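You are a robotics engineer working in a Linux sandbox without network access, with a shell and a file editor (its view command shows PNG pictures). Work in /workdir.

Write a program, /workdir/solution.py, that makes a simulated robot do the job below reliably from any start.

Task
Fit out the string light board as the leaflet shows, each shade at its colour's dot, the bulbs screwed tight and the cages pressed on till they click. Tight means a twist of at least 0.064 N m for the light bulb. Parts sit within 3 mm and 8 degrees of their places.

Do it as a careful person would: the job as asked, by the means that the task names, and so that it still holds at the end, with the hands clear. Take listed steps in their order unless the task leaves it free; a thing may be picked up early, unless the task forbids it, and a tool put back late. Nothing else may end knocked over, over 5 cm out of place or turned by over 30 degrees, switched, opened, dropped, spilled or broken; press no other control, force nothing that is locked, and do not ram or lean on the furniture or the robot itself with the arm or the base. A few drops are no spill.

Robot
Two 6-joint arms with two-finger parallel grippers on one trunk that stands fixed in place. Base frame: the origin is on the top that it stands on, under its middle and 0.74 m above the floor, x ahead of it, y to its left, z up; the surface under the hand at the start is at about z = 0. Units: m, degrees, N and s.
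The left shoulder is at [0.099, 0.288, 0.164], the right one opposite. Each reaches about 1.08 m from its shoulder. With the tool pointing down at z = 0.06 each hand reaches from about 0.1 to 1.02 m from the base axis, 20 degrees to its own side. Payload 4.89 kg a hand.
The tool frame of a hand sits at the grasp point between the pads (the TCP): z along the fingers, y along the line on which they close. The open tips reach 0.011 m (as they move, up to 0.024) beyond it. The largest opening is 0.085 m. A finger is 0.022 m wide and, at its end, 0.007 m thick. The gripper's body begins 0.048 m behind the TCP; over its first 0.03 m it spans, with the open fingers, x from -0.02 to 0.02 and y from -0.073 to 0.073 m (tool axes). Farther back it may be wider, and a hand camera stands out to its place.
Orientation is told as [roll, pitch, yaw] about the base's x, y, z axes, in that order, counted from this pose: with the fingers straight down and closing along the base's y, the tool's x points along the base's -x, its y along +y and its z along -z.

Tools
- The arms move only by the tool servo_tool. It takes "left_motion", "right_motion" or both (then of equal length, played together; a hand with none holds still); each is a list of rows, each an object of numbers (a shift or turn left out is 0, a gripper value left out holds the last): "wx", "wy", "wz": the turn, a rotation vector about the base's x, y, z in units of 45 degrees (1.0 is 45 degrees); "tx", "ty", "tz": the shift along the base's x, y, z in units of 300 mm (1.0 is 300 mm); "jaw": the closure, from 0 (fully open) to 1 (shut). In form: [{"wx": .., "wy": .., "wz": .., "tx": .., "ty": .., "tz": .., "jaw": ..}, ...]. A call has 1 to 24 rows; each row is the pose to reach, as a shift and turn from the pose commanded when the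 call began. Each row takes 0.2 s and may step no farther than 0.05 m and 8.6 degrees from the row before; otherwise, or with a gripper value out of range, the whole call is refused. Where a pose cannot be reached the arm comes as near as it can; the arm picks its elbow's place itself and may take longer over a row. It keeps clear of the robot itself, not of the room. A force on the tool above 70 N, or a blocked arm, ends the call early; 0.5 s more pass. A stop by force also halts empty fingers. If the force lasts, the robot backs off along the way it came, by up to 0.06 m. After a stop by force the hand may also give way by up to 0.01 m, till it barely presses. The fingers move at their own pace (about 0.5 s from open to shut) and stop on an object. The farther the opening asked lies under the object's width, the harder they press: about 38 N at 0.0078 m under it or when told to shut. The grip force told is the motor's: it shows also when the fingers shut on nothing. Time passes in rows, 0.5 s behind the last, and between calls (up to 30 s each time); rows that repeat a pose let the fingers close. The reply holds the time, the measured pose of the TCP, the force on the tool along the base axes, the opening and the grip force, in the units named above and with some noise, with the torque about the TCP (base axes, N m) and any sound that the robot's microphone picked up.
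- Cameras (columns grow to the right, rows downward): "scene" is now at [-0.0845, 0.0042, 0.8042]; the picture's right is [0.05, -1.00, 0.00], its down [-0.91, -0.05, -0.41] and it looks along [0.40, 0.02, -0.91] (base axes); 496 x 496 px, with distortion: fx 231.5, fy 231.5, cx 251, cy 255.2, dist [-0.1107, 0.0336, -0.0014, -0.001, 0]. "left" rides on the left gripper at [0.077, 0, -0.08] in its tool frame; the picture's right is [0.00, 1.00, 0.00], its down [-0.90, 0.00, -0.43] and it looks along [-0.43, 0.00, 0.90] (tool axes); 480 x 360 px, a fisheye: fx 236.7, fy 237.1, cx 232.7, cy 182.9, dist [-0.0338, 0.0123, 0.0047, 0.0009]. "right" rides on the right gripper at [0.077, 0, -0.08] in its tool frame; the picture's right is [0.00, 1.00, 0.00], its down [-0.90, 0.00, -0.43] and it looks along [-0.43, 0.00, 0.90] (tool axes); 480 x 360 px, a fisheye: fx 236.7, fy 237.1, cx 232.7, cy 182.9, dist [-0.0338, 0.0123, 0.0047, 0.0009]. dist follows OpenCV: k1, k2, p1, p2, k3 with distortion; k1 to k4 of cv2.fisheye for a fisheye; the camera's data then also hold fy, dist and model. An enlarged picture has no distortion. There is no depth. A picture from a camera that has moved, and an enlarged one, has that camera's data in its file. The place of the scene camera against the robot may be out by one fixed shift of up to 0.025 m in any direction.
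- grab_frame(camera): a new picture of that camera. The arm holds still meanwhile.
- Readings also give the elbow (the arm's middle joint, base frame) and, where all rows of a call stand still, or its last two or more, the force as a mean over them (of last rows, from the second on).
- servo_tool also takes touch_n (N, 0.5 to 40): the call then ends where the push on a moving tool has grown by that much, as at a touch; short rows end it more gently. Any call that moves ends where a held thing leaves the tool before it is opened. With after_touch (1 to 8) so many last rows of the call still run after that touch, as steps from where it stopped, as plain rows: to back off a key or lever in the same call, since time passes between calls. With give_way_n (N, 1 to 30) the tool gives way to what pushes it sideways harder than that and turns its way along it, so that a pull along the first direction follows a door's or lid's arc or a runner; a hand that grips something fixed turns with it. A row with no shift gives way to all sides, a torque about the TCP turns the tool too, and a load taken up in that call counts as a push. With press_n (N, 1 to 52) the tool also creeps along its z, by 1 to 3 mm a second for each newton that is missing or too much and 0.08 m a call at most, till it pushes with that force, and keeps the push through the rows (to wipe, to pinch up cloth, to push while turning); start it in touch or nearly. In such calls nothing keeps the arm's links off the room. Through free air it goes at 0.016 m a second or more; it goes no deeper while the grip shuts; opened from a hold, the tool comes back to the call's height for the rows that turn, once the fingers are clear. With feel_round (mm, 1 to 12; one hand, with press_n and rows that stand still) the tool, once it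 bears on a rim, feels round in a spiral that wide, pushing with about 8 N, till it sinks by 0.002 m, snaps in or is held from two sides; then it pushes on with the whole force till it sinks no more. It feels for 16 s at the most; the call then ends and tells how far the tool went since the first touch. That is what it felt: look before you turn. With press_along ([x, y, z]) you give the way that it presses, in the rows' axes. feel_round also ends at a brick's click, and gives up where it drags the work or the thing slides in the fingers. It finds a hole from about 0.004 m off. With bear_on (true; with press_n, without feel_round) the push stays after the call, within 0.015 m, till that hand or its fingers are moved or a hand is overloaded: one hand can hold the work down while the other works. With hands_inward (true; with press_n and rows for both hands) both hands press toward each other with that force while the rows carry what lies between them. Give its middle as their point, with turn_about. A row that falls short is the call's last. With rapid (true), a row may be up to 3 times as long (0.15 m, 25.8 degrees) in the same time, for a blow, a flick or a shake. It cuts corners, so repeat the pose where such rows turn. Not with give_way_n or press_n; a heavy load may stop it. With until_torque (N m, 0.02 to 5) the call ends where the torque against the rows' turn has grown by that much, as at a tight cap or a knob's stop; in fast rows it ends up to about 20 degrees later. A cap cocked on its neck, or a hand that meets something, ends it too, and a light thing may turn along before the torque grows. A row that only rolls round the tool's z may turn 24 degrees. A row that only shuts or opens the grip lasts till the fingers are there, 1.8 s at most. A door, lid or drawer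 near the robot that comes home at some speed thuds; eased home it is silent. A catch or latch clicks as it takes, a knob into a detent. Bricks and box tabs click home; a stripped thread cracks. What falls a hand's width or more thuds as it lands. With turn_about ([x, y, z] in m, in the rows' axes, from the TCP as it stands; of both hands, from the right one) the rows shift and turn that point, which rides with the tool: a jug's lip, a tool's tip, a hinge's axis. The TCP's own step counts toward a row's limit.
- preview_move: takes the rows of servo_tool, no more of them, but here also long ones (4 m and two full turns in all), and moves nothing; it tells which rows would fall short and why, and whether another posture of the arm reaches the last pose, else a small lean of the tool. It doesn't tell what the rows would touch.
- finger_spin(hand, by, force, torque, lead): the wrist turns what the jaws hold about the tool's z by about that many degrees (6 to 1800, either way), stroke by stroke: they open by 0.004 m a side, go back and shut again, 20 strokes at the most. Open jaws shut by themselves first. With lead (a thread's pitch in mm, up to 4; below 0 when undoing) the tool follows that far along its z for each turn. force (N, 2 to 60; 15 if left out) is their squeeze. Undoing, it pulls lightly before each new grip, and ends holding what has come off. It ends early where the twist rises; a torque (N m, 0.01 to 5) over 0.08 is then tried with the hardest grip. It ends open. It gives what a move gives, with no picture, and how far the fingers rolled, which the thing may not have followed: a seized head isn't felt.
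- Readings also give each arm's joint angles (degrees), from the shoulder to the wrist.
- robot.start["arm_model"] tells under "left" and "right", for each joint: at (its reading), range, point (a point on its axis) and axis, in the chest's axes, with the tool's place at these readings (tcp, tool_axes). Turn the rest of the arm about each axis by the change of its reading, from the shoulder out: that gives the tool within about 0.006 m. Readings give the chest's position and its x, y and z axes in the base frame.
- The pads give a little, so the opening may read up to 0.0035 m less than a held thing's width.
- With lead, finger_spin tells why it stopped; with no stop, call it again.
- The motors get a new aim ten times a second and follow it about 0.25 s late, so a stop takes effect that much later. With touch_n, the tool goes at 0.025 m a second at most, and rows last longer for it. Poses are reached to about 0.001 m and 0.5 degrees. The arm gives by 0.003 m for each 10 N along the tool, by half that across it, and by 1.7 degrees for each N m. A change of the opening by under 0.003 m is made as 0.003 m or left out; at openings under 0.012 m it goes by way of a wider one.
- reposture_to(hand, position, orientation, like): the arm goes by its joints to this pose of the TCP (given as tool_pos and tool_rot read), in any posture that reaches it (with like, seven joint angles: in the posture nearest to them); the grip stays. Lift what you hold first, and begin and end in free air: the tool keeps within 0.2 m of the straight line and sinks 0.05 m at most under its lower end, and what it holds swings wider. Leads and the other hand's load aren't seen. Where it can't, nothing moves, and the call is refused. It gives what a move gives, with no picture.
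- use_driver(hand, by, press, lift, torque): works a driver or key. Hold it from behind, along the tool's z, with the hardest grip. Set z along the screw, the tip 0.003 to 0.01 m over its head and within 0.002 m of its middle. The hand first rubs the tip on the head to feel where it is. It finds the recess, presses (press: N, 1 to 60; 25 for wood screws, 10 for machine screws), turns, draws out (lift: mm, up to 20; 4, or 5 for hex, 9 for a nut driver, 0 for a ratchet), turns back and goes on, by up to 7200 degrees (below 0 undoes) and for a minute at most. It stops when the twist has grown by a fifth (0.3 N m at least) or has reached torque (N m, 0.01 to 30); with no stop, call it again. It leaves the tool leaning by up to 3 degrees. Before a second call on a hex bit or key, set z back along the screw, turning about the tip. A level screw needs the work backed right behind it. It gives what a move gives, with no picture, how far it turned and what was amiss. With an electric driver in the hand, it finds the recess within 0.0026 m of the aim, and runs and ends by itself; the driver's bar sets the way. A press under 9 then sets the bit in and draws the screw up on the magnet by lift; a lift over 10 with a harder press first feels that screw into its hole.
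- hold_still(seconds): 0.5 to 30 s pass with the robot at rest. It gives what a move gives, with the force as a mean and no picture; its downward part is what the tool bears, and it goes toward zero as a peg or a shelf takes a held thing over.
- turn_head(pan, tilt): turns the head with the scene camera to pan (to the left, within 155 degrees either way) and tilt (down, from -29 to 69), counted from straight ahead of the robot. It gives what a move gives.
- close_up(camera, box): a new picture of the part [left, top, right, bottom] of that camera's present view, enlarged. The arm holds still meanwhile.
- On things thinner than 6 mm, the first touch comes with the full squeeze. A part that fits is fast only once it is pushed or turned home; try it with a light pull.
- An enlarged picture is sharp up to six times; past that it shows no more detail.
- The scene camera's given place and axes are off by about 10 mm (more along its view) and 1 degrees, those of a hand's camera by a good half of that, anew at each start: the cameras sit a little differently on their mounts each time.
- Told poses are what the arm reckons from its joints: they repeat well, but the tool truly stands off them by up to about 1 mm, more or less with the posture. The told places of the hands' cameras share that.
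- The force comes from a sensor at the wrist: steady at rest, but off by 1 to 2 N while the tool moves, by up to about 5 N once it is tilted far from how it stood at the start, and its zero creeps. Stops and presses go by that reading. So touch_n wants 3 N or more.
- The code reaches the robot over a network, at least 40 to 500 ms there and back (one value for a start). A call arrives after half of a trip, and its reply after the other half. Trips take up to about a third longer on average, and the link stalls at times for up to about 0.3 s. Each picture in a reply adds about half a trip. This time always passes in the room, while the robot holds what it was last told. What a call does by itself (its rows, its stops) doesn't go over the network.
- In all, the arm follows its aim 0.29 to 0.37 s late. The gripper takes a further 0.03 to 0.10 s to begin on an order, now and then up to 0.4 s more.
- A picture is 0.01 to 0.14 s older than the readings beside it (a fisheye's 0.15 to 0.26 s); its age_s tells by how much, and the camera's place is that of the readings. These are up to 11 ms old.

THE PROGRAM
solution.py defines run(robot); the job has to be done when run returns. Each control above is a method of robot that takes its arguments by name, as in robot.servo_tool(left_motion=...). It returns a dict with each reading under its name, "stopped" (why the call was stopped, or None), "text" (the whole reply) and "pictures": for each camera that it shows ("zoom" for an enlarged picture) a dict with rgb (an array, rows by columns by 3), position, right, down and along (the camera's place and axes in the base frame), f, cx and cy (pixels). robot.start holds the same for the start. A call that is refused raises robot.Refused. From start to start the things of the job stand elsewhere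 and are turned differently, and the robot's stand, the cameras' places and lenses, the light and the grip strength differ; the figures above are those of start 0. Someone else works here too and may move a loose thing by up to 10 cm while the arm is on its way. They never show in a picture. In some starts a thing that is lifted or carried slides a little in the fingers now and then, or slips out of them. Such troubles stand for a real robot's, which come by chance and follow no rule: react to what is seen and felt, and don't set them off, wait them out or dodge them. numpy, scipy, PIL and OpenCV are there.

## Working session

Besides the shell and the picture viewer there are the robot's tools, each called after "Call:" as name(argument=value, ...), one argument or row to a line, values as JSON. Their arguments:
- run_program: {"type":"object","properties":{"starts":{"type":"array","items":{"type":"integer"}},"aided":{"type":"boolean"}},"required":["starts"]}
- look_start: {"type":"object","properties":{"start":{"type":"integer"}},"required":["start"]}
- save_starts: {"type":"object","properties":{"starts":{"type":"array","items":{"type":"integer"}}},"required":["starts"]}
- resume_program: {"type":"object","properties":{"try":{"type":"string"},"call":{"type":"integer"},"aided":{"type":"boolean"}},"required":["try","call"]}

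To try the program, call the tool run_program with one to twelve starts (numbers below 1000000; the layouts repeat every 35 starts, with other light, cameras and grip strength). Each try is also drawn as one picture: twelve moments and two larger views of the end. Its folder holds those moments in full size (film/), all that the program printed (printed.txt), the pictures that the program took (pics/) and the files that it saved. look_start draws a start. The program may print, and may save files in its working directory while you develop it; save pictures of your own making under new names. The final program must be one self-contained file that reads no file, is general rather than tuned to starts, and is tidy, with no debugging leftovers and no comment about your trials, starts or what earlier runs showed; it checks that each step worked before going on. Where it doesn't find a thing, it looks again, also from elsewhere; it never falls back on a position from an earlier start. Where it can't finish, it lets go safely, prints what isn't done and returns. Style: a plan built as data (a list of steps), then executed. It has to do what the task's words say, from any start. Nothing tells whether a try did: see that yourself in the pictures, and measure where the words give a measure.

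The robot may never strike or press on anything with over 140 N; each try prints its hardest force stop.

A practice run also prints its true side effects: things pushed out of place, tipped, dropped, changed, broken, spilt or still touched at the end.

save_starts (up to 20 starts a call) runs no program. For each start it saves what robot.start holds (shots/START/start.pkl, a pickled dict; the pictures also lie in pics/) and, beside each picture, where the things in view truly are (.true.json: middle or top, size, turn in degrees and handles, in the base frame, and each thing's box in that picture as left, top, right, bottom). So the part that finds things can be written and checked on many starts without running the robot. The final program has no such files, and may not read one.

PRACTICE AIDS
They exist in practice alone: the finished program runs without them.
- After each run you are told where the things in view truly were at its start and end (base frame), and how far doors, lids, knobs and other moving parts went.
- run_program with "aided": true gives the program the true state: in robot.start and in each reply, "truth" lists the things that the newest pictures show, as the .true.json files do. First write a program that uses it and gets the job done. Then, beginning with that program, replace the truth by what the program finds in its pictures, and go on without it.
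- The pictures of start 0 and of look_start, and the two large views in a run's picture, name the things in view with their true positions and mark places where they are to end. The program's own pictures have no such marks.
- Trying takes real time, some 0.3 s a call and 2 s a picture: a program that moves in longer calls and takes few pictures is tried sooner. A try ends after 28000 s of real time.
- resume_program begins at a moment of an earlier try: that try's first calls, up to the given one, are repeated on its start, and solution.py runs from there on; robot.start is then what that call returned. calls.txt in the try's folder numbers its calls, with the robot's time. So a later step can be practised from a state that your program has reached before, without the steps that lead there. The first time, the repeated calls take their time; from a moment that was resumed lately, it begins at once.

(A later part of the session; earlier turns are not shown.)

View /tmp/m.png

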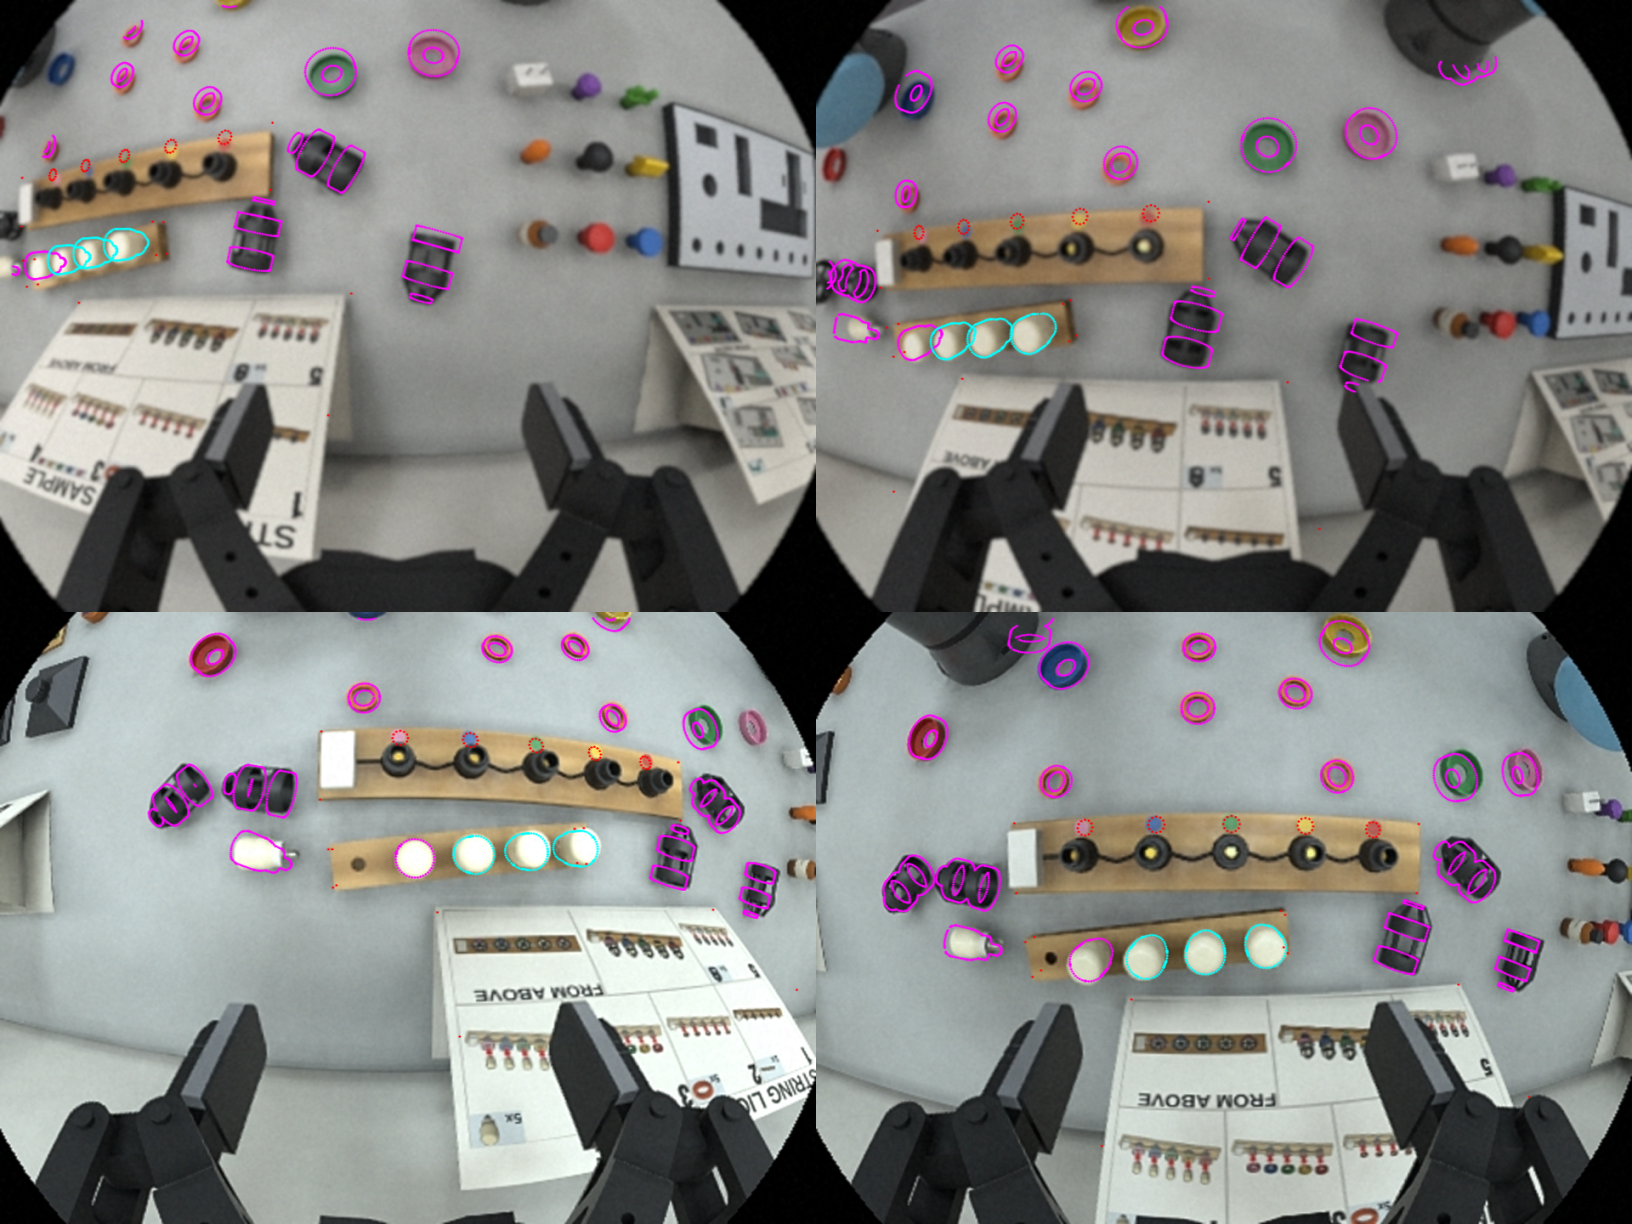

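```bash
cd /workdir && wc -l src/*.py dev/*.py && cat src/a_base.py src/b_arm.py
```

```text
   94 src/a_base.py
  126 src/b_arm.py
  241 src/c_view.py
  229 src/d_find.py
  182 src/e_rig.py
   63 dev/cal0.py
  128 dev/exp008.py
   31 dev/lib.py
   35 dev/prof.py
   24 dev/selfcol.py
   25 dev/t_survey.py
   41 dev/x_collect.py
   42 dev/x_hand.py
 1261 total
"""Fits out the string light board: rings, shades, bulbs and cages, in the leaflet's order.

Everything is found with the two hand cameras, which are first calibrated on the board's dots.
Each part is looked at before it is taken, once more in the fingers over its socket, and again
when it has been let go. A part that lies on its side is passed to the other hand, which takes it
from its top. Poses are 4 x 4 matrices in the base frame; lengths are in metres.
"""
from collections import namedtuple
from dataclasses import dataclass, field

import cv2
import numpy as np
from scipy.optimize import least_squares
from scipy.spatial.transform import Rotation

COLOURS = ("red", "yellow", "green", "blue", "pink")
UP = np.array([0.0, 0.0, 1.0])


class Setback(Exception):
    """A move or a step did not work out; the step may be tried again."""


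# ---------------------------------------------------------------- poses

def unit(v):
    v = np.asarray(v, float)
    return v / np.maximum(np.linalg.norm(v, axis=-1, keepdims=True), 1e-12)


def dot(a, b):
    return np.sum(a * b, axis=-1)


def heading(degrees):
    return np.array([np.cos(np.radians(degrees)), np.sin(np.radians(degrees)), 0.0])


def angle_between(a, b):
    return np.degrees(np.arccos(np.clip(dot(unit(a), unit(b)), -1, 1)))


def shift(x=0.0, y=0.0, z=0.0):
    pose = np.eye(4)
    pose[:3, 3] = x, y, z
    return pose


def turn(x=0.0, y=0.0, z=0.0):
    """The rotation whose rotation vector is given in degrees."""
    pose = np.eye(4)
    pose[:3, :3] = cv2.Rodrigues(np.radians([x, y, z]))[0]
    return pose


def frame(origin, z, x=None):
    """The pose with this origin and z axis whose x axis is nearest to x."""
    z = unit(z)
    if x is None:
        x = np.eye(3)[0 if abs(z[0]) < 0.9 else 1]
    x = unit(x - dot(x, z) * z)
    pose = np.eye(4)
    pose[:3] = np.column_stack([x, np.cross(z, x), z, origin])
    return pose


def inverse(pose):
    back = np.eye(4)
    back[:3, :3] = pose[:3, :3].T
    back[:3, 3] = -pose[:3, 3] @ pose[:3, :3]
    return back


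def carry(pose, points):
    """Points of a pose's own frame in the frame around it; pose may be a stack of poses."""
    return points @ np.swapaxes(pose[..., :3, :3], -1, -2) + (pose[:3, 3] if pose.ndim == 2 else pose[:, None, :3, 3])


def turn_between(a, b):
    """The rotation vector, in degrees and base axes, that leads from pose a to pose b."""
    return np.degrees(Rotation.from_matrix(b[..., :3, :3] @ np.swapaxes(a[..., :3, :3], -1, -2)).as_rotvec())


def blend(a, b, share):
    pose = turn(*turn_between(a, b) * share) @ a
    pose[:3, 3] = a[:3, 3] + share * (b[:3, 3] - a[:3, 3])
    return pose


def hand_pose(position, yaw=0.0, tilt=0.0):
    """Fingers down; at yaw 0 the camera is on the robot's side, and a tilt lifts it over the fingers."""
    return shift(*position) @ turn(z=yaw) @ turn(y=180 + tilt)


# ---------------------------------------------------------------- the robot's body and its surroundings

Solid = namedtuple("Solid", "pose half radius")    # a box of half sizes, grown sideways by a radius

JOINT_LOW = np.array([-160, -88, 8, -58, 25, -168])
JOINT_HIGH = np.array([160, 105, 156, 265, 155, 168])
HEAD_POST = [
    Solid(shift(0, 0, 0.04), (0, 0, 0.04), 0.046),
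    Solid(shift(0.01, 0, 0.09), (0.064, 0.028, 0.012), 0),
    Solid(frame((-0.06, 0, 0.45), (-0.19, 0, 1)), (0, 0, 0.36), 0.022),
]


def distances(points, solids):
    """How far each point is from the nearest of the solids; below zero inside one."""
    nearest = np.full(points.shape[:-1], 1.0)
    for pose, half, radius in solids:
        over = np.abs((points - pose[:3, 3]) @ pose[:3, :3]) - half
        x, y, z = over[..., 0], over[..., 1], over[..., 2]
        side = np.hypot(np.maximum(x, 0), np.maximum(y, 0)) + np.minimum(np.maximum(x, y), 0) - radius
        gap = np.hypot(np.maximum(side, 0), np.maximum(z, 0)) + np.minimum(np.maximum(side, z), 0)
        nearest = np.minimum(nearest, gap)
    return nearest


def gap_between(balls, others):
    """For each set of balls (rows of x, y, z, radius), the smallest gap to any of the others."""
    apart = np.linalg.norm(balls[..., :, None, :3] - others[..., None, :, :3], axis=-1)
    return (apart - balls[..., :, None, 3] - others[..., None, :, 3]).min(axis=(-1, -2))


def moved_balls(poses, balls):
    centres = carry(poses, balls[:, :3])
    return np.concatenate([centres, np.broadcast_to(balls[:, 3:], centres.shape[:-1] + (1,))], axis=-1)


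def tip_reach(opening):
    """How far the finger tips stand beyond the TCP at an opening."""
    return float(np.interp(opening, (0, 0.017, 0.033, 0.043, 0.051, 0.058, 0.068, 0.085),
                           (0.024, 0.0241, 0.0232, 0.0221, 0.0208, 0.0193, 0.0166, 0.011)))


def finger_balls(opening):
    tip, inner = tip_reach(opening), opening / 2
    one = [(x, inner + 0.0038, tip - back, 0.0038) for x in (-0.0075, 0, 0.0075) for back in (0.0038, 0.012)]
    one += [(x, inner + 0.006, tip - back, 0.006) for x in (-0.0055, 0.0055) for back in (0.022, 0.033)]
    one += [(x, inner + out, tip - back, 0.010) for x in (-0.009, 0.009) for out, back in ((0.01, 0.047), (0.022, 0.052))]
    one += [(0, (inner + 0.076) / 2, (tip - 0.137) / 2, 0.017), (0, 0.054, -0.085, 0.019)]
    return np.array([(x, side * y, z, r) for side in (-1, 1) for x, y, z, r in one])


PALM_BALLS = np.array(
    [(0, y, -0.069, 0.021) for y in (-0.022, 0, 0.022)]
    + [(0, 0, z, 0.041) for z in (-0.115, -0.145, -0.175, -0.205)]
    + [(0.079, 0, -0.095, 0.026), (0.05, 0, -0.11, 0.022)])


class Arm:
    """One arm's kinematics, worked out as for the left one and mirrored for the right."""

    LINKS = ((0, 1, 3, 0.075), (1, 2, 3, 0.06), (2, 3, 10, 0.052), (3, 4, 3, 0.058),
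             (4, 5, 10, 0.041), (5, 6, 3, 0.043), (6, 7, 3, 0.043))
    NEAR_BASE = 16    # so many of the balls make up the foot, the shoulder and the upper arm

    def __init__(self, side):
        self.side = side
        self.mirror = np.array([1.0, side, 1.0])
        self.base = np.array([0.06, 0.42, 0.164])

    def wrist(self, position, z):
        """The wrist's centre, the arm plane's axes and the fifth joint's axis, all mirrored to the left."""
        centre = position - 0.242 * z
        out = centre - self.base
        span = np.maximum(np.hypot(out[..., 0], out[..., 1]), 1e-6)
        bearing = np.arctan2(out[..., 1], out[..., 0]) + np.arcsin(np.minimum(0.134 / span, 1))
        ahead = np.stack([np.cos(bearing), np.sin(bearing), 0 * bearing], axis=-1)
        across = np.cross(UP, ahead)
        return centre, span, bearing, ahead, across, unit(np.cross(z, across))

    def posture(self, poses):
        """For tool poses: the six joint angles, whether the arm can take them, and the arm's balls."""
        x, z, position = (poses[:, :3, k] * self.mirror for k in (0, 2, 3))
        centre, span, bearing, ahead, across, axis = self.wrist(position, z)
        crook = centre - 0.1 * axis
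        reach, rise = dot(crook - self.base, ahead), crook[:, 2] - self.base[2]
        bend = np.arccos(np.clip((reach ** 2 + rise ** 2 - 0.425 ** 2 - 0.392 ** 2) / (2 * 0.425 * 0.392), -1, 1))
        lean = np.arctan2(reach, rise) - np.arctan2(0.392 * np.sin(bend), 0.425 + 0.392 * np.cos(bend))
        pitch = np.arctan2(-axis[:, 2], dot(axis, ahead))
        joints = np.degrees(np.column_stack([
            -bearing, lean, bend, lean + bend - pitch, np.arccos(np.clip(-dot(z, across), -1, 1)),
            np.arctan2(dot(x, np.cross(z, axis)), -dot(x, axis))]))
        able = ((joints > JOINT_LOW) & (joints < JOINT_HIGH)).all(axis=1) & (span > 0.16) & (reach > 0.03)
        shoulder = self.base - 0.138 * across
        elbow = shoulder + 0.425 * (np.sin(lean)[:, None] * ahead + np.cos(lean)[:, None] * UP)
        ends = [self.base * (1, 1, 0) + 0 * ahead, self.base + 0 * ahead, shoulder, elbow, elbow + 0.131 * across,
                crook + 0.127 * across, crook, centre]
        balls = [np.column_stack([(ends[a] + (ends[b] - ends[a]) * k / count) * self.mirror, np.full(len(poses), radius)])
                 for a, b, count, radius in self.LINKS for k in range(1, count + 1)]
        return joints, able, np.stack(balls, axis=1)

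    def roll(self, pose):
        return self.posture(pose[None])[0][0, 5]

    def leg(self, start, goal, swing=False):
        """Close-set poses from start to goal, straight or swinging round the arm's base."""
        rolls = np.radians([self.roll(start), self.roll(goal)])
        a, b = start[:3, 3] * self.mirror, goal[:3, 3] * self.mirror
        count = 2 + int(max(np.linalg.norm(b - a) / 0.006, angle_between(start[:3, 2], goal[:3, 2]) / 2,
                            np.degrees(abs(rolls[1] - rolls[0])) / 3))
        share = np.linspace(0, 1, count)[:, None]
        position = a + share * (b - a)
        if swing:
            first, last = (complex(*(p - self.base)[:2]) for p in (a, b))
            around = (abs(first) + share * (abs(last) - abs(first))) * np.exp(
                1j * (np.angle(first) + share * (np.angle(last) - np.angle(first))))
            position[:, :2] = self.base[:2] + np.column_stack([around.real, around.imag])
        z = unit(start[:3, 2] + share * (goal[:3, 2] - start[:3, 2])) * self.mirror
        axis = self.wrist(position, z)[-1]
        roll = rolls[0] + share * (rolls[1] - rolls[0])
        x = -np.cos(roll) * axis + np.sin(roll) * np.cross(z, axis)
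        x, z, position = x * self.mirror, z * self.mirror, position * self.mirror
        poses = np.tile(np.eye(4), (count, 1, 1))
        poses[:, :3] = np.stack([x, np.cross(z, x), z, position], axis=-1)
        return poses
```

```bash
cd /workdir && cat src/c_view.py src/d_find.py
```

```text
# ---------------------------------------------------------------- cameras and colours

HUES = {"orange": (17, 7, 0.22), "red": (1, 8, 0.22), "yellow": (47, 7, 0.25), "green": (130, 40, 0.13),
        "blue": (219, 20, 0.2), "pink": (334, 16, 0.12), "wood": (33, 8, 0.22)}    # hue, spread, least saturation


def ramp(value, low, high):
    return np.clip((value - low) / (high - low), 0, 1)


def likeness(colour, rgb):
    """How much each pixel, given as a multiple of the table's grey, looks like the colour: 0 to 1."""
    hsv = cv2.cvtColor(rgb.reshape(-1, 1, 3).astype(np.float32), cv2.COLOR_RGB2HSV).reshape(rgb.shape)
    hue, saturation, value = hsv[..., 0], hsv[..., 1], hsv[..., 2]
    if colour in HUES:
        middle, spread, least = HUES[colour]
        off = (hue - middle + 180) % 360 - 180
        return np.exp(-(off / spread) ** 4 / 2) * ramp(saturation, 0.6 * least, 1.4 * least) * ramp(value, 0.12, 0.22)
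    warmth = (np.minimum(rgb[..., 0], rgb[..., 1]) - rgb[..., 2]) / np.maximum(value, 0.05)
    if colour == "black":
        return ramp(value, 0.62, 0.36) * ramp(saturation * value, 0.16, 0.08)
    if colour == "cream":
        return ramp(warmth, 0.025, 0.06) * ramp(saturation, 0.36, 0.26) * ramp(value + 3 * warmth, 0.85, 1.2)
    if colour == "white":
        return ramp(warmth, 0.06, 0.03) * ramp(saturation, 0.2, 0.1) * ramp(value, 1.05, 1.3)
    if colour == "paper":
        return ramp(value, 1.08, 1.28) * ramp(saturation, 0.25, 0.15)
    if colour == "metal":
        return ramp(saturation, 0.3, 0.2)
    return np.maximum.reduce([ramp(saturation, 0.12, 0.24), ramp(value, 0.58, 0.42), ramp(value, 1.25, 1.45)])


def told_pose(picture):
    return frame(picture["position"], picture["along"], np.asarray(picture["right"], float))


def project(picture, local):
    """Pixel positions of points given in the camera's frame."""
    radius = np.maximum(np.hypot(local[..., 0], local[..., 1]), 1e-9)
    if picture.get("model") == "fisheye":
        angle = np.arctan2(radius, local[..., 2])
        scale = angle * np.polyval([*picture["dist"][::-1], 1], angle ** 2) / radius
    else:
        scale = 1 / np.maximum(local[..., 2], 1e-4)
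    return (picture["cx"] + picture["f"] * scale * local[..., 0],
            picture["cy"] + picture.get("fy", picture["f"]) * scale * local[..., 1])


class Camera:
    """A hand camera: its lens, its told place on the hand and the correction found for that place."""

    def __init__(self, picture, tool):
        self.lens = picture
        self.mount = inverse(tool) @ told_pose(picture)
        self.correction = np.eye(4)

    def box_around(self, tool, target, size):
        local = carry(inverse(tool @ self.mount @ self.correction), np.asarray(target))
        rows, columns = self.lens["rgb"].shape[:2]
        half = min(self.lens["f"] * size / np.linalg.norm(local), rows) / 2
        u, v = np.clip(project(self.lens, local), half, (columns - half, rows - half))
        return [int(u - half), int(v - half), int(u + half), int(v + half)]


class View:
    """One picture, with its colours scaled by the table's grey and with the robot's body (balls) as a mask."""

    def __init__(self, picture, camera, tool, blockers):
        self.picture, self.camera, self.tool, self.blockers = picture, camera, tool, blockers
        self.told = told_pose(picture)
        self.rgb = cv2.GaussianBlur(picture["rgb"].astype(np.float32), (0, 0), 0.7)
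        table = grid((0.26, 0), (0.28, 0.8), 0.012, 0)
        grey = self.colours(table)[self.sees(table)]
        grey = grey[(grey.min(axis=1) > 0.78 * grey.max(axis=1)) & (grey.min(axis=1) > 60)]
        self.rgb /= np.median(grey, axis=0) if len(grey) > 10 else 150

    @property
    def pose(self):
        return self.told @ self.camera.correction

    @property
    def origin(self):
        return self.pose[:3, 3]

    def pixel_size(self, points):
        return np.linalg.norm(points - self.origin, axis=-1) / self.picture["f"]

    def colours(self, points):
        """The picture's colours at a two-dimensional array of points."""
        u, v = project(self.picture, carry(inverse(self.pose), points))
        return cv2.remap(self.rgb, u.astype(np.float32), v.astype(np.float32), cv2.INTER_LINEAR)

    def sees(self, points):
        """Which points lie in the picture and aren't hidden by the robot."""
        local = carry(inverse(self.pose), points)
        u, v = project(self.picture, local)
        rows, columns = self.rgb.shape[:2]
        depth = np.linalg.norm(local, axis=-1)
        seen = (u > 3) & (u < columns - 4) & (v > 3) & (v < rows - 4) & (local[..., 2] > 0.56 * depth)
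        rays = (local[seen] / depth[seen][:, None]).astype(np.float32)
        centres = carry(inverse(self.pose), self.blockers[:, :3])
        spans, radii = np.linalg.norm(centres, axis=1), self.blockers[:, 3] + 0.0012
        ahead = (spans > radii + 0.012) & (centres[:, 2] > 0)
        along = rays @ centres[ahead].T.astype(np.float32)
        grazing = np.sqrt(spans[ahead] ** 2 - radii[ahead] ** 2)
        seen[seen] = ~((along > grazing) & (along < depth[seen][:, None] + 0.3 * radii[ahead])).any(axis=1)
        return seen


def grid(centre, half, pixel, height):
    """Points on a level plane; rows run along y and columns along x."""
    steps = np.round(np.broadcast_to(half, 2) / pixel).astype(int)
    x, y = np.meshgrid(*(centre[k] + pixel * np.arange(-steps[k], steps[k] + 1) for k in (0, 1)))
    return np.stack([x, y, np.full(x.shape, height)], axis=-1)


# ---------------------------------------------------------------- shapes

def circle(radius, z, count=24, centre=(0, 0)):
    angles = np.linspace(0, 2 * np.pi, count, endpoint=False)
    return np.column_stack([centre[0] + radius * np.cos(angles), centre[1] + radius * np.sin(angles), np.full(count, z)])


def box_corners(x, y, z):
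    return np.array([(a, b, c) for a in x for b in y for c in z], float)


# A patch of one colour in a thing's silhouette: the hull of some points, less what shows through all the holes.
Blot = namedtuple("Blot", "colour weight points holes", defaults=((),))


class Shape:
    """A round part. Each of its pieces is a colour with rows of height, inner and outer radius in millimetres."""

    def __init__(self, kind, pieces, pace=0.04):
        self.kind, self.pace = kind, pace
        rows = np.concatenate([rows for _, rows in pieces])
        middle = (rows[:, 0].min() + rows[:, 0].max()) / 2
        self.pieces = [(colour, (np.array(rows, float) - (middle, 0, 0)) / 1000) for colour, rows in pieces]
        self.half_length = (rows[:, 0].max() - middle) / 1000
        self.radius = rows[:, 2].max() / 1000
        self.size = np.hypot(self.half_length, self.radius)
        self.flat = self.half_length < self.radius
        self.colour = pieces[-1][0]
        self.blots = self.make_blots()
        self.balls = self.make_balls()

    def make_blots(self):
        def hull(colour):
            return np.concatenate([circle(r, z) for tint, rows in self.pieces if tint == colour for z, _, r in rows])
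        if self.flat:
            return [Blot(self.colour, 1, hull(self.colour), [circle(r, z) for z, r, _ in self.pieces[0][1]])]
        if any(colour == "white" for colour, _ in self.pieces):
            return [Blot(self.colour, 0.75, hull(self.colour)), Blot("white", 0.25, hull("white"))]
        return [Blot(self.colour, 1, hull(self.colour))]

    def make_balls(self):
        radius = self.half_length if self.flat else 0.008
        heights = np.linspace(radius - self.half_length, self.half_length - radius, 1 if self.flat else 5)
        rows = np.concatenate([rows for _, rows in self.pieces])
        rings = [circle(max(np.interp(z, rows[:, 0], rows[:, 2]) - radius, 0), z, 10) for z in heights]
        return np.column_stack([np.concatenate(rings), np.full(10 * len(rings), radius)])

    def contains(self, points):
        radius, z = np.hypot(points[..., 0], points[..., 1]), points[..., 2]
        inside = np.zeros(z.shape, bool)
        for _, rows in self.pieces:
            inside |= (radius >= np.interp(z, rows[:, 0], rows[:, 1])) & (radius < np.interp(z, rows[:, 0], rows[:, 2], 0, 0))
        return inside

    def outline(self, eye):
        """Points of the silhouette seen from the eye, their outward normals and colours, in the part's frame."""
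        points, tangents, outward, colours = [], [], [], []
        bearing, distance = np.arctan2(eye[1], eye[0]), max(np.hypot(eye[0], eye[1]), 1e-6)
        for colour, rows in self.pieces:
            before = len(points)
            for column, sign in ((2, 1), (1, -1)):
                for k, (z, r) in enumerate(rows[:, [0, column]]):
                    if r == 0:
                        continue
                    spokes = circle(1, 0, 12 + int(r / 0.0006))
                    end = (k == len(rows) - 1) - (k == 0)
                    points += list(spokes * r + z * UP)
                    tangents += list(np.cross(UP, spokes))
                    outward += list(sign * spokes + end * UP)
                    if end > 0 or sign < 0 or rows[k + 1, 0] - z < 0.003:
                        continue
                    rise, flare = rows[k + 1, 0] - z, rows[k + 1, column] - r
                    cosine = (r + flare / rise * (eye[2] - z)) / distance
                    for side in (-1, 1) if abs(cosine) < 1 else ():
                        spoke = heading(np.degrees(bearing + side * np.arccos(cosine)))
                        for share in np.arange(0.0012, rise, 0.0024) / rise:
                            points.append(spoke * (r + share * flare) + (z + share * rise) * UP)
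                            tangents.append(spoke * flare + rise * UP)
                            outward.append(spoke)
            colours += [colour] * (len(points) - before)
        points = np.array(points)
        rays = unit(points - eye)
        normals = unit(np.cross(tangents, rays))
        normals *= np.sign(dot(normals, np.array(outward)))[:, None]
        depths = np.linspace(-self.size, self.size, 90) - dot(points, rays)[:, None]
        passing = (points + 0.00008 * normals)[:, None] + depths[..., None] * rays[:, None]
        free = ~self.contains(passing).any(axis=1)
        return points[free], normals[free], np.array(colours)[free]

    def solid(self, pose):
        return Solid(pose, (0, 0, self.half_length), self.radius)


RING = Shape("ring", [("orange", [(0, 11.8, 18), (8, 11.8, 18)])], pace=0.02)
SHADES = {colour: Shape("shade", [(colour, [(0, 12, 29), (3, 12, 29), (3.01, 26.5, 29), (17, 26.5, 29)])])
          for colour in COLOURS}
BULB = Shape("bulb", [("metal", [(0, 0, 3.5), (4, 0, 6.5), (19, 0, 6.5)]),
                      ("white", [(19, 0, 14.5), (29, 0, 14.5)]),
                      ("cream", [(29, 0, 14.5), (37, 0, 17.6), (43, 0, 18.5), (66, 0, 18.5), (71, 0, 16.5), (74, 0, 11)])])
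CAGE = Shape("cage", [("black", [(0, 22.4, 25.4), (15.5, 22.4, 25.4)]),
                      ("black", [(39.5, 22.4, 25.4), (56, 22.4, 25.4)]),
                      ("black", [(73, 0, 12), (76, 0, 12)])])
SOCKET = Shape("socket", [("black", [(20, 0, 19), (23, 0, 19), (23.01, 0, 16), (45, 0, 16), (45.01, 0, 11.4), (61, 0, 11.4)])])

# The board's frame lies on the table under its middle socket; x points away from the dots, y to the red one.
SOCKET_Y = 0.078 * np.arange(2, -3, -1)
DOT_X, DOT_Z, DOT_RADIUS = -0.030, 0.0205, 0.0085
PLANK = Solid(shift(-0.001, -0.014, 0.010), (0.040, 0.230, 0.010), 0)
SWITCH_BOX = Solid(shift(0, -0.215, 0.030), (0.027, 0.017, 0.012), 0)
BOARD_BLOTS = [Blot("wood", 0.4, box_corners((-0.041, 0.039), (-0.244, 0.216), (0.02,)))] + [
    Blot(colour, 0.12, circle(DOT_RADIUS, DOT_Z, 12, (DOT_X, y))) for colour, y in zip(COLOURS, SOCKET_Y)]

TRAY = Solid(shift(z=0.013), (0.021, 0.146, 0.013), 0)
TRAY_BLOTS = [Blot("wood", 1, box_corners((-0.021, 0.021), (-0.146, 0.146), (0, 0.026)))]

# The leaflet's frame lies under the middle of its lower edge; the sheet leans back along x.
LEAFLET = [Solid(turn(y=20) @ shift(0.01, 0, 0.15), (0.01, 0.212, 0.155), 0),
           Solid(shift(0.13, 0, 0.1), (0.07, 0.212, 0.1), 0)]
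LEAFLET_BLOTS = [Blot("paper", 1, carry(turn(y=20), box_corners((0,), (-0.21, 0.21), (0.008, 0.2))))]


def placed(pose, solids):
    return [solid._replace(pose=pose @ solid.pose) for solid in solids]


# ---------------------------------------------------------------- finding things

TABLE_CENTRE, TABLE_HALF = (0.33, 0.0), (0.34, 0.72)


def shadow(points, eye, height):
    """Where the rays from the eye through the points meet a level plane."""
    drop = np.maximum(eye[2] - points[:, 2:], 0.02)
    return eye[:2] + (points[:, :2] - eye[:2]) * (eye[2] - height) / drop


def stencil(blot, pose, eye, height, half, pixel):
    """A blot's silhouette on the plane around the pose: positive inside, negative on a band around it."""
    steps = np.round(np.asarray(half) / pixel).astype(int)

    def fill(points):
        corners = (shadow(carry(pose, points), eye, height) - pose[:2, 3]) / pixel + steps
        mask = np.zeros(2 * steps[::-1] + 1, np.uint8)
        return cv2.fillConvexPoly(mask, cv2.convexHull(np.round(16 * corners).astype(np.int32)), 1, shift=4)

    inside = fill(blot.points)
    around = cv2.dilate(inside, cv2.getStructuringElement(cv2.MORPH_ELLIPSE, (7, 7)))
    if blot.holes:
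        inside -= np.minimum.reduce([inside] + [fill(hole) for hole in blot.holes])
    around -= inside
    return (blot.weight * (inside / max(inside.sum(), 1) - around / max(around.sum(), 1))).astype(np.float32)


def match(views, blots, poses, reach, half, pixel):
    """Shifts each pose over the table by up to the reach; gives the best shift of each as (score, pose), best first."""
    centre, height = poses[0][:2, 3], np.mean(carry(poses[0], blots[0].points)[:, 2].clip(0, 0.04))
    half = np.round(np.broadcast_to(half, 2) / pixel) * pixel
    reach = np.round(np.broadcast_to(reach, 2) / pixel) * pixel
    points = grid(centre, half + reach, pixel, height)
    scores, weights = [0.0] * len(poses), [0.0] * len(poses)
    for view in views:
        seen, rgb = view.sees(points).astype(np.float32), view.colours(points)
        for blot in blots:
            like = likeness(blot.colour, rgb).astype(np.float32)
            if blot.colour == "black":    # a cage's windows count as part of it
                like = (like + cv2.morphologyEx(like, cv2.MORPH_CLOSE, np.ones((7, 7)))) / 2
            evidence = (like - 0.5) * seen
            for k, pose in enumerate(poses):
                mask = stencil(blot, pose, view.origin, height, half, pixel)
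                scores[k] = scores[k] + cv2.matchTemplate(evidence, mask, cv2.TM_CCORR)
                weights[k] = weights[k] + (cv2.matchTemplate(seen, np.abs(mask), cv2.TM_CCORR) / 2
                                           if seen.min() == 0 else blot.weight)
    found = []
    for pose, score, weight in zip(poses, scores, weights):
        _, best, _, at = cv2.minMaxLoc((score / np.maximum(weight, 0.8 + 0.3 * (len(views) - 1))).astype(np.float32))
        found.append((best, shift(*(np.array(at) * pixel - reach)) @ pose))
    return sorted(found, key=lambda item: -item[0])


def find_flat(views, blots, half, centre=TABLE_CENTRE, reach=(0.3, 0.45), pixel=0.004):
    """The best place of the board, the tray or the leaflet, which all stand across the table."""
    poses = [shift(*centre) @ turn(z=yaw) for yaw in range(-24, 25, 4)]
    pose = match(views, blots, poses, reach, half, pixel)[0][1]
    return match(views, blots, [pose @ turn(z=yaw) for yaw in np.arange(-3, 3.1)], 0.012, half, pixel * 0.6)[0]


def edge_offsets(view, points, normals, colours, reach):
    """How far outside each point, along its normal, a patch of its colour ends; and how plain that edge is."""
    pixel = view.pixel_size(points)[:, None]
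    count = int(2 * max(reach / np.median(pixel), 2)) + 6
    offsets = np.arange(-count, count + 1) * pixel / 2
    rgb = view.colours(points[:, None] + offsets[..., None] * normals[:, None])
    like = np.zeros(offsets.shape)
    for colour in set(colours):
        like[colours == colour] = likeness(colour, rgb[colours == colour])
    change = np.linalg.norm(rgb[:, 8:-4] - rgb[:, 4:-8], axis=-1)
    inside, outside = np.maximum(like[:, :-12], like[:, 2:-10]), np.minimum(like[:, 12:], like[:, 10:-2])
    plain = np.where(np.isin(colours, ("metal", "white"))[:, None], 0.3, np.clip(inside - outside, 0, 1) + 0.1 * inside)
    offsets = offsets[:, 6:-6]
    strength = change * plain * np.exp(-0.5 * (offsets / np.maximum(reach, 2 * pixel)) ** 2)
    rows, peak = np.arange(len(points)), strength.argmax(axis=1)
    near = np.abs(np.arange(offsets.shape[1]) - peak[:, None]) <= 3
    top = np.maximum(change - 0.75 * change[rows, peak][:, None], 0) * near + 1e-9 * near
    return dot(top, offsets) / top.sum(axis=1), np.minimum(change[rows, peak] * plain[rows, peak] / 0.06, 1)


def robust_step(jacobian, offsets, weights, scale, prior_rows, prior_offsets):
    """The least-squares step that heeds the prior and gives little weight to offsets far beyond the scale."""
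    step = np.zeros(jacobian.shape[1])
    for _ in range(6):
        trust = weights / (1 + ((offsets - jacobian @ step) / scale) ** 2) ** 2 / (3 * scale) ** 2
        step = np.linalg.solve((jacobian.T * trust) @ jacobian + prior_rows.T @ prior_rows,
                               (jacobian.T * trust) @ offsets + prior_rows.T @ prior_offsets)
    return step


def nudged(pose, step):
    """The pose shifted, and turned about its own origin, by a step in base axes."""
    moved = turn(*np.degrees(step[3:6])) @ pose
    moved[:3, 3] = pose[:3, 3] + step[:3]
    return moved


def fit(views, outline, pose, spread, axes=np.eye(3), reach=0.005):
    """Moves a pose till its outline lies on the edges in the views; gives it with the share of edges found.

    spread: how far it may shift along (m) and turn about (degrees) each of the axes.
    """
    first, support = pose, 0.0
    prior = np.kron(np.eye(2), axes.T) / np.r_[spread[:3], np.radians(spread[3:])][:, None]
    for share in (1, 0.7, 0.45, 0.3, 0.2, 0.2):
        rows = []
        for view in views:
            points, normals, colours = outline(carry(inverse(pose), view.origin))
            points, normals = carry(pose, points), normals @ pose[:3, :3].T
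            seen = view.sees(points)
            if seen.sum() > 5:
                points, normals = points[seen], normals[seen]
                rows.append(np.column_stack([normals, np.cross(points - pose[:3, 3], normals), *edge_offsets(
                    view, points, normals, colours[seen], share * reach), view.pixel_size(points)]))
        if not rows:
            return first, 0.0
        rows = np.concatenate(rows)
        scale = np.maximum(0.5 * share * reach, 0.6 * rows[:, 8])
        so_far = np.r_[pose[:3, 3] - first[:3, 3], np.radians(turn_between(first, pose))]
        step = robust_step(rows[:, :6], rows[:, 6], rows[:, 7], scale, prior, -prior @ so_far)
        close = np.abs(rows[:, 6] - rows[:, :6] @ step) < np.maximum(0.0007, rows[:, 8])
        pose, support = nudged(pose, step), np.sum(rows[:, 7] * close) / max(len(rows), 30)
    return pose, support


def dot_outline(eye):
    """The rims of the board's five dots."""
    spokes = np.tile(circle(1, 0, 28), (5, 1))
    points = np.repeat([(DOT_X, y, DOT_Z) for y in SOCKET_Y], 28, axis=0) + DOT_RADIUS * spokes
    normals = unit(np.cross(np.cross(UP, spokes), points - eye))
    return points, normals * np.sign(dot(normals, spokes))[:, None], np.repeat(COLOURS, 28)


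def fit_board(views, pose, reach=0.005):
    level = frame((*pose[:2, 3], 0), UP, pose[:3, 0])
    return fit(views, dot_outline, level, (0.02, 0.02, 0.0003, 0.01, 0.01, 5), reach=reach)


def calibrate(views, boards):
    """Corrects a camera's place on its hand from views of the board, each with a rough pose of the board in it.

    Gives the board's pose and the share of the dots' edges that agree with it.
    """
    camera, board = views[0].camera, boards[0]
    sightings = [dot_sightings(view, fit_board([view], rough)[0]) for view, rough in zip(views, boards)]

    def errors(step):
        camera.correction = nudged(np.eye(4), step[:6])
        pose = nudged(board, np.r_[step[6:8], 0, 0, 0, step[8]])
        off = [dot(carry(inverse(view.pose) @ pose, points), planes) for view, (points, planes) in zip(views, sightings)]
        return np.concatenate(off + [step[:6] * (0.02, 0.02, 0.02, 0.01, 0.01, 0.01)])

    step = least_squares(errors, np.zeros(9), x_scale=0.01, loss="soft_l1", f_scale=0.001).x
    step = least_squares(errors, step, x_scale=0.01, loss="cauchy", f_scale=0.0003).x
    agreed = np.sum(np.abs(errors(step)) < 0.0007) / max(len(errors(step)), 200)
    return nudged(board, np.r_[step[6:8], 0, 0, 0, step[8]]), agreed


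def dot_sightings(view, board):
    """The rim points of the dots that the view shows plainly, each with the camera-frame plane it was seen in."""
    back = inverse(view.pose)
    rims, normals, colours = dot_outline(carry(inverse(board), view.origin))
    points, normals = carry(board, rims), normals @ board[:3, :3].T
    offsets, weights = edge_offsets(view, points, normals, colours, 0.002)
    good = view.sees(points) & (weights > 0.5)
    good &= np.repeat(good.reshape(5, -1).mean(axis=1) > 0.6, len(good) // 5)
    rays = unit(carry(back, points + offsets[:, None] * normals))
    normals = normals @ back[:3, :3].T
    return rims[good], unit(normals - dot(normals, rays)[:, None] * rays)[good]


def resting_poses(shape, centre, anyhow=False):
    """The ways a part usually rests at a place on the table; with anyhow, also on top of things and leaning."""
    def lying(tilt, height, step=15):
        return [frame((*centre[:2], height), (turn(z=yaw) @ turn(y=tilt))[:3, 2]) for yaw in range(0, 360, step)]

    upright = shape.half_length + (0.007 if shape is BULB else 0)
    poses = [shift(*centre[:2], upright)] + ([] if shape.flat else lying(90, shape.radius))
    if shape is BULB or anyhow:
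        poses += lying(45, (shape.half_length + shape.radius * (0.3 if shape is BULB else 1)) * 0.7, 30)
    if anyhow:
        poses += [shift(*centre[:2], shape.half_length + 0.02)] + lying(90, shape.radius + 0.015, 30)
        poses += [frame((*centre[:2], shape.half_length), -UP)]
    return poses


def best_views(views, point, count=3):
    """The views that look most steeply at the point and see all round it."""
    around = point + circle(0.025, 0, 8)
    useful = [view for view in views if view.sees(around).sum() >= 6]
    return sorted(useful, key=lambda view: angle_between(view.origin - point, UP))[:count]


def plan_map(views, colour, points):
    """The likeness to a colour on a grid, as a mean over the views that see each point, the steep ones foremost."""
    total, weight = 0.0, 1e-6
    for view in views:
        steep = unit(view.origin - points)[..., 2] ** 6 * view.sees(points)
        total, weight = total + steep * likeness(colour, view.colours(points)), weight + steep
    return (total / weight).astype(np.float32)


def find_parts(views, shape, centre=TABLE_CENTRE, reach=TABLE_HALF, ignore=(), anyhow=False):
    """The likely poses of parts of a shape as (score, pose), best first; none inside the solids to be ignored."""
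    pixel = 0.003
    points = grid(centre, reach, pixel, 0.8 * shape.half_length)
    width = int(1.7 * shape.radius / pixel) | 1
    blobs = cv2.blur(plan_map(views, shape.colour, points), (width, width))
    blobs[distances(points, ignore) < 0] = 0
    found = []
    for _ in range(30):
        _, best, _, (column, row) = cv2.minMaxLoc(blobs)
        if best < (0.12 if shape is RING else 0.25):
            break
        seed = points[row, column]
        cv2.circle(blobs, (column, row), int((shape.radius + 0.008) / pixel), 0, -1)
        near = best_views(views, seed)
        if near:
            half = 1.6 * shape.size + 0.012
            found.append(match(near, shape.blots, resting_poses(shape, seed, anyhow), 0.024, half, 0.002)[0])
    kept = []
    for score, pose in sorted(found, key=lambda item: -item[0]):
        apart = all(np.linalg.norm((pose - other)[:2, 3]) > 1.7 * shape.radius for _, other in kept)
        if score > 0.25 and apart and distances(pose[:3, 3], ignore) > 0:
            kept.append((score, pose))
    return kept
```

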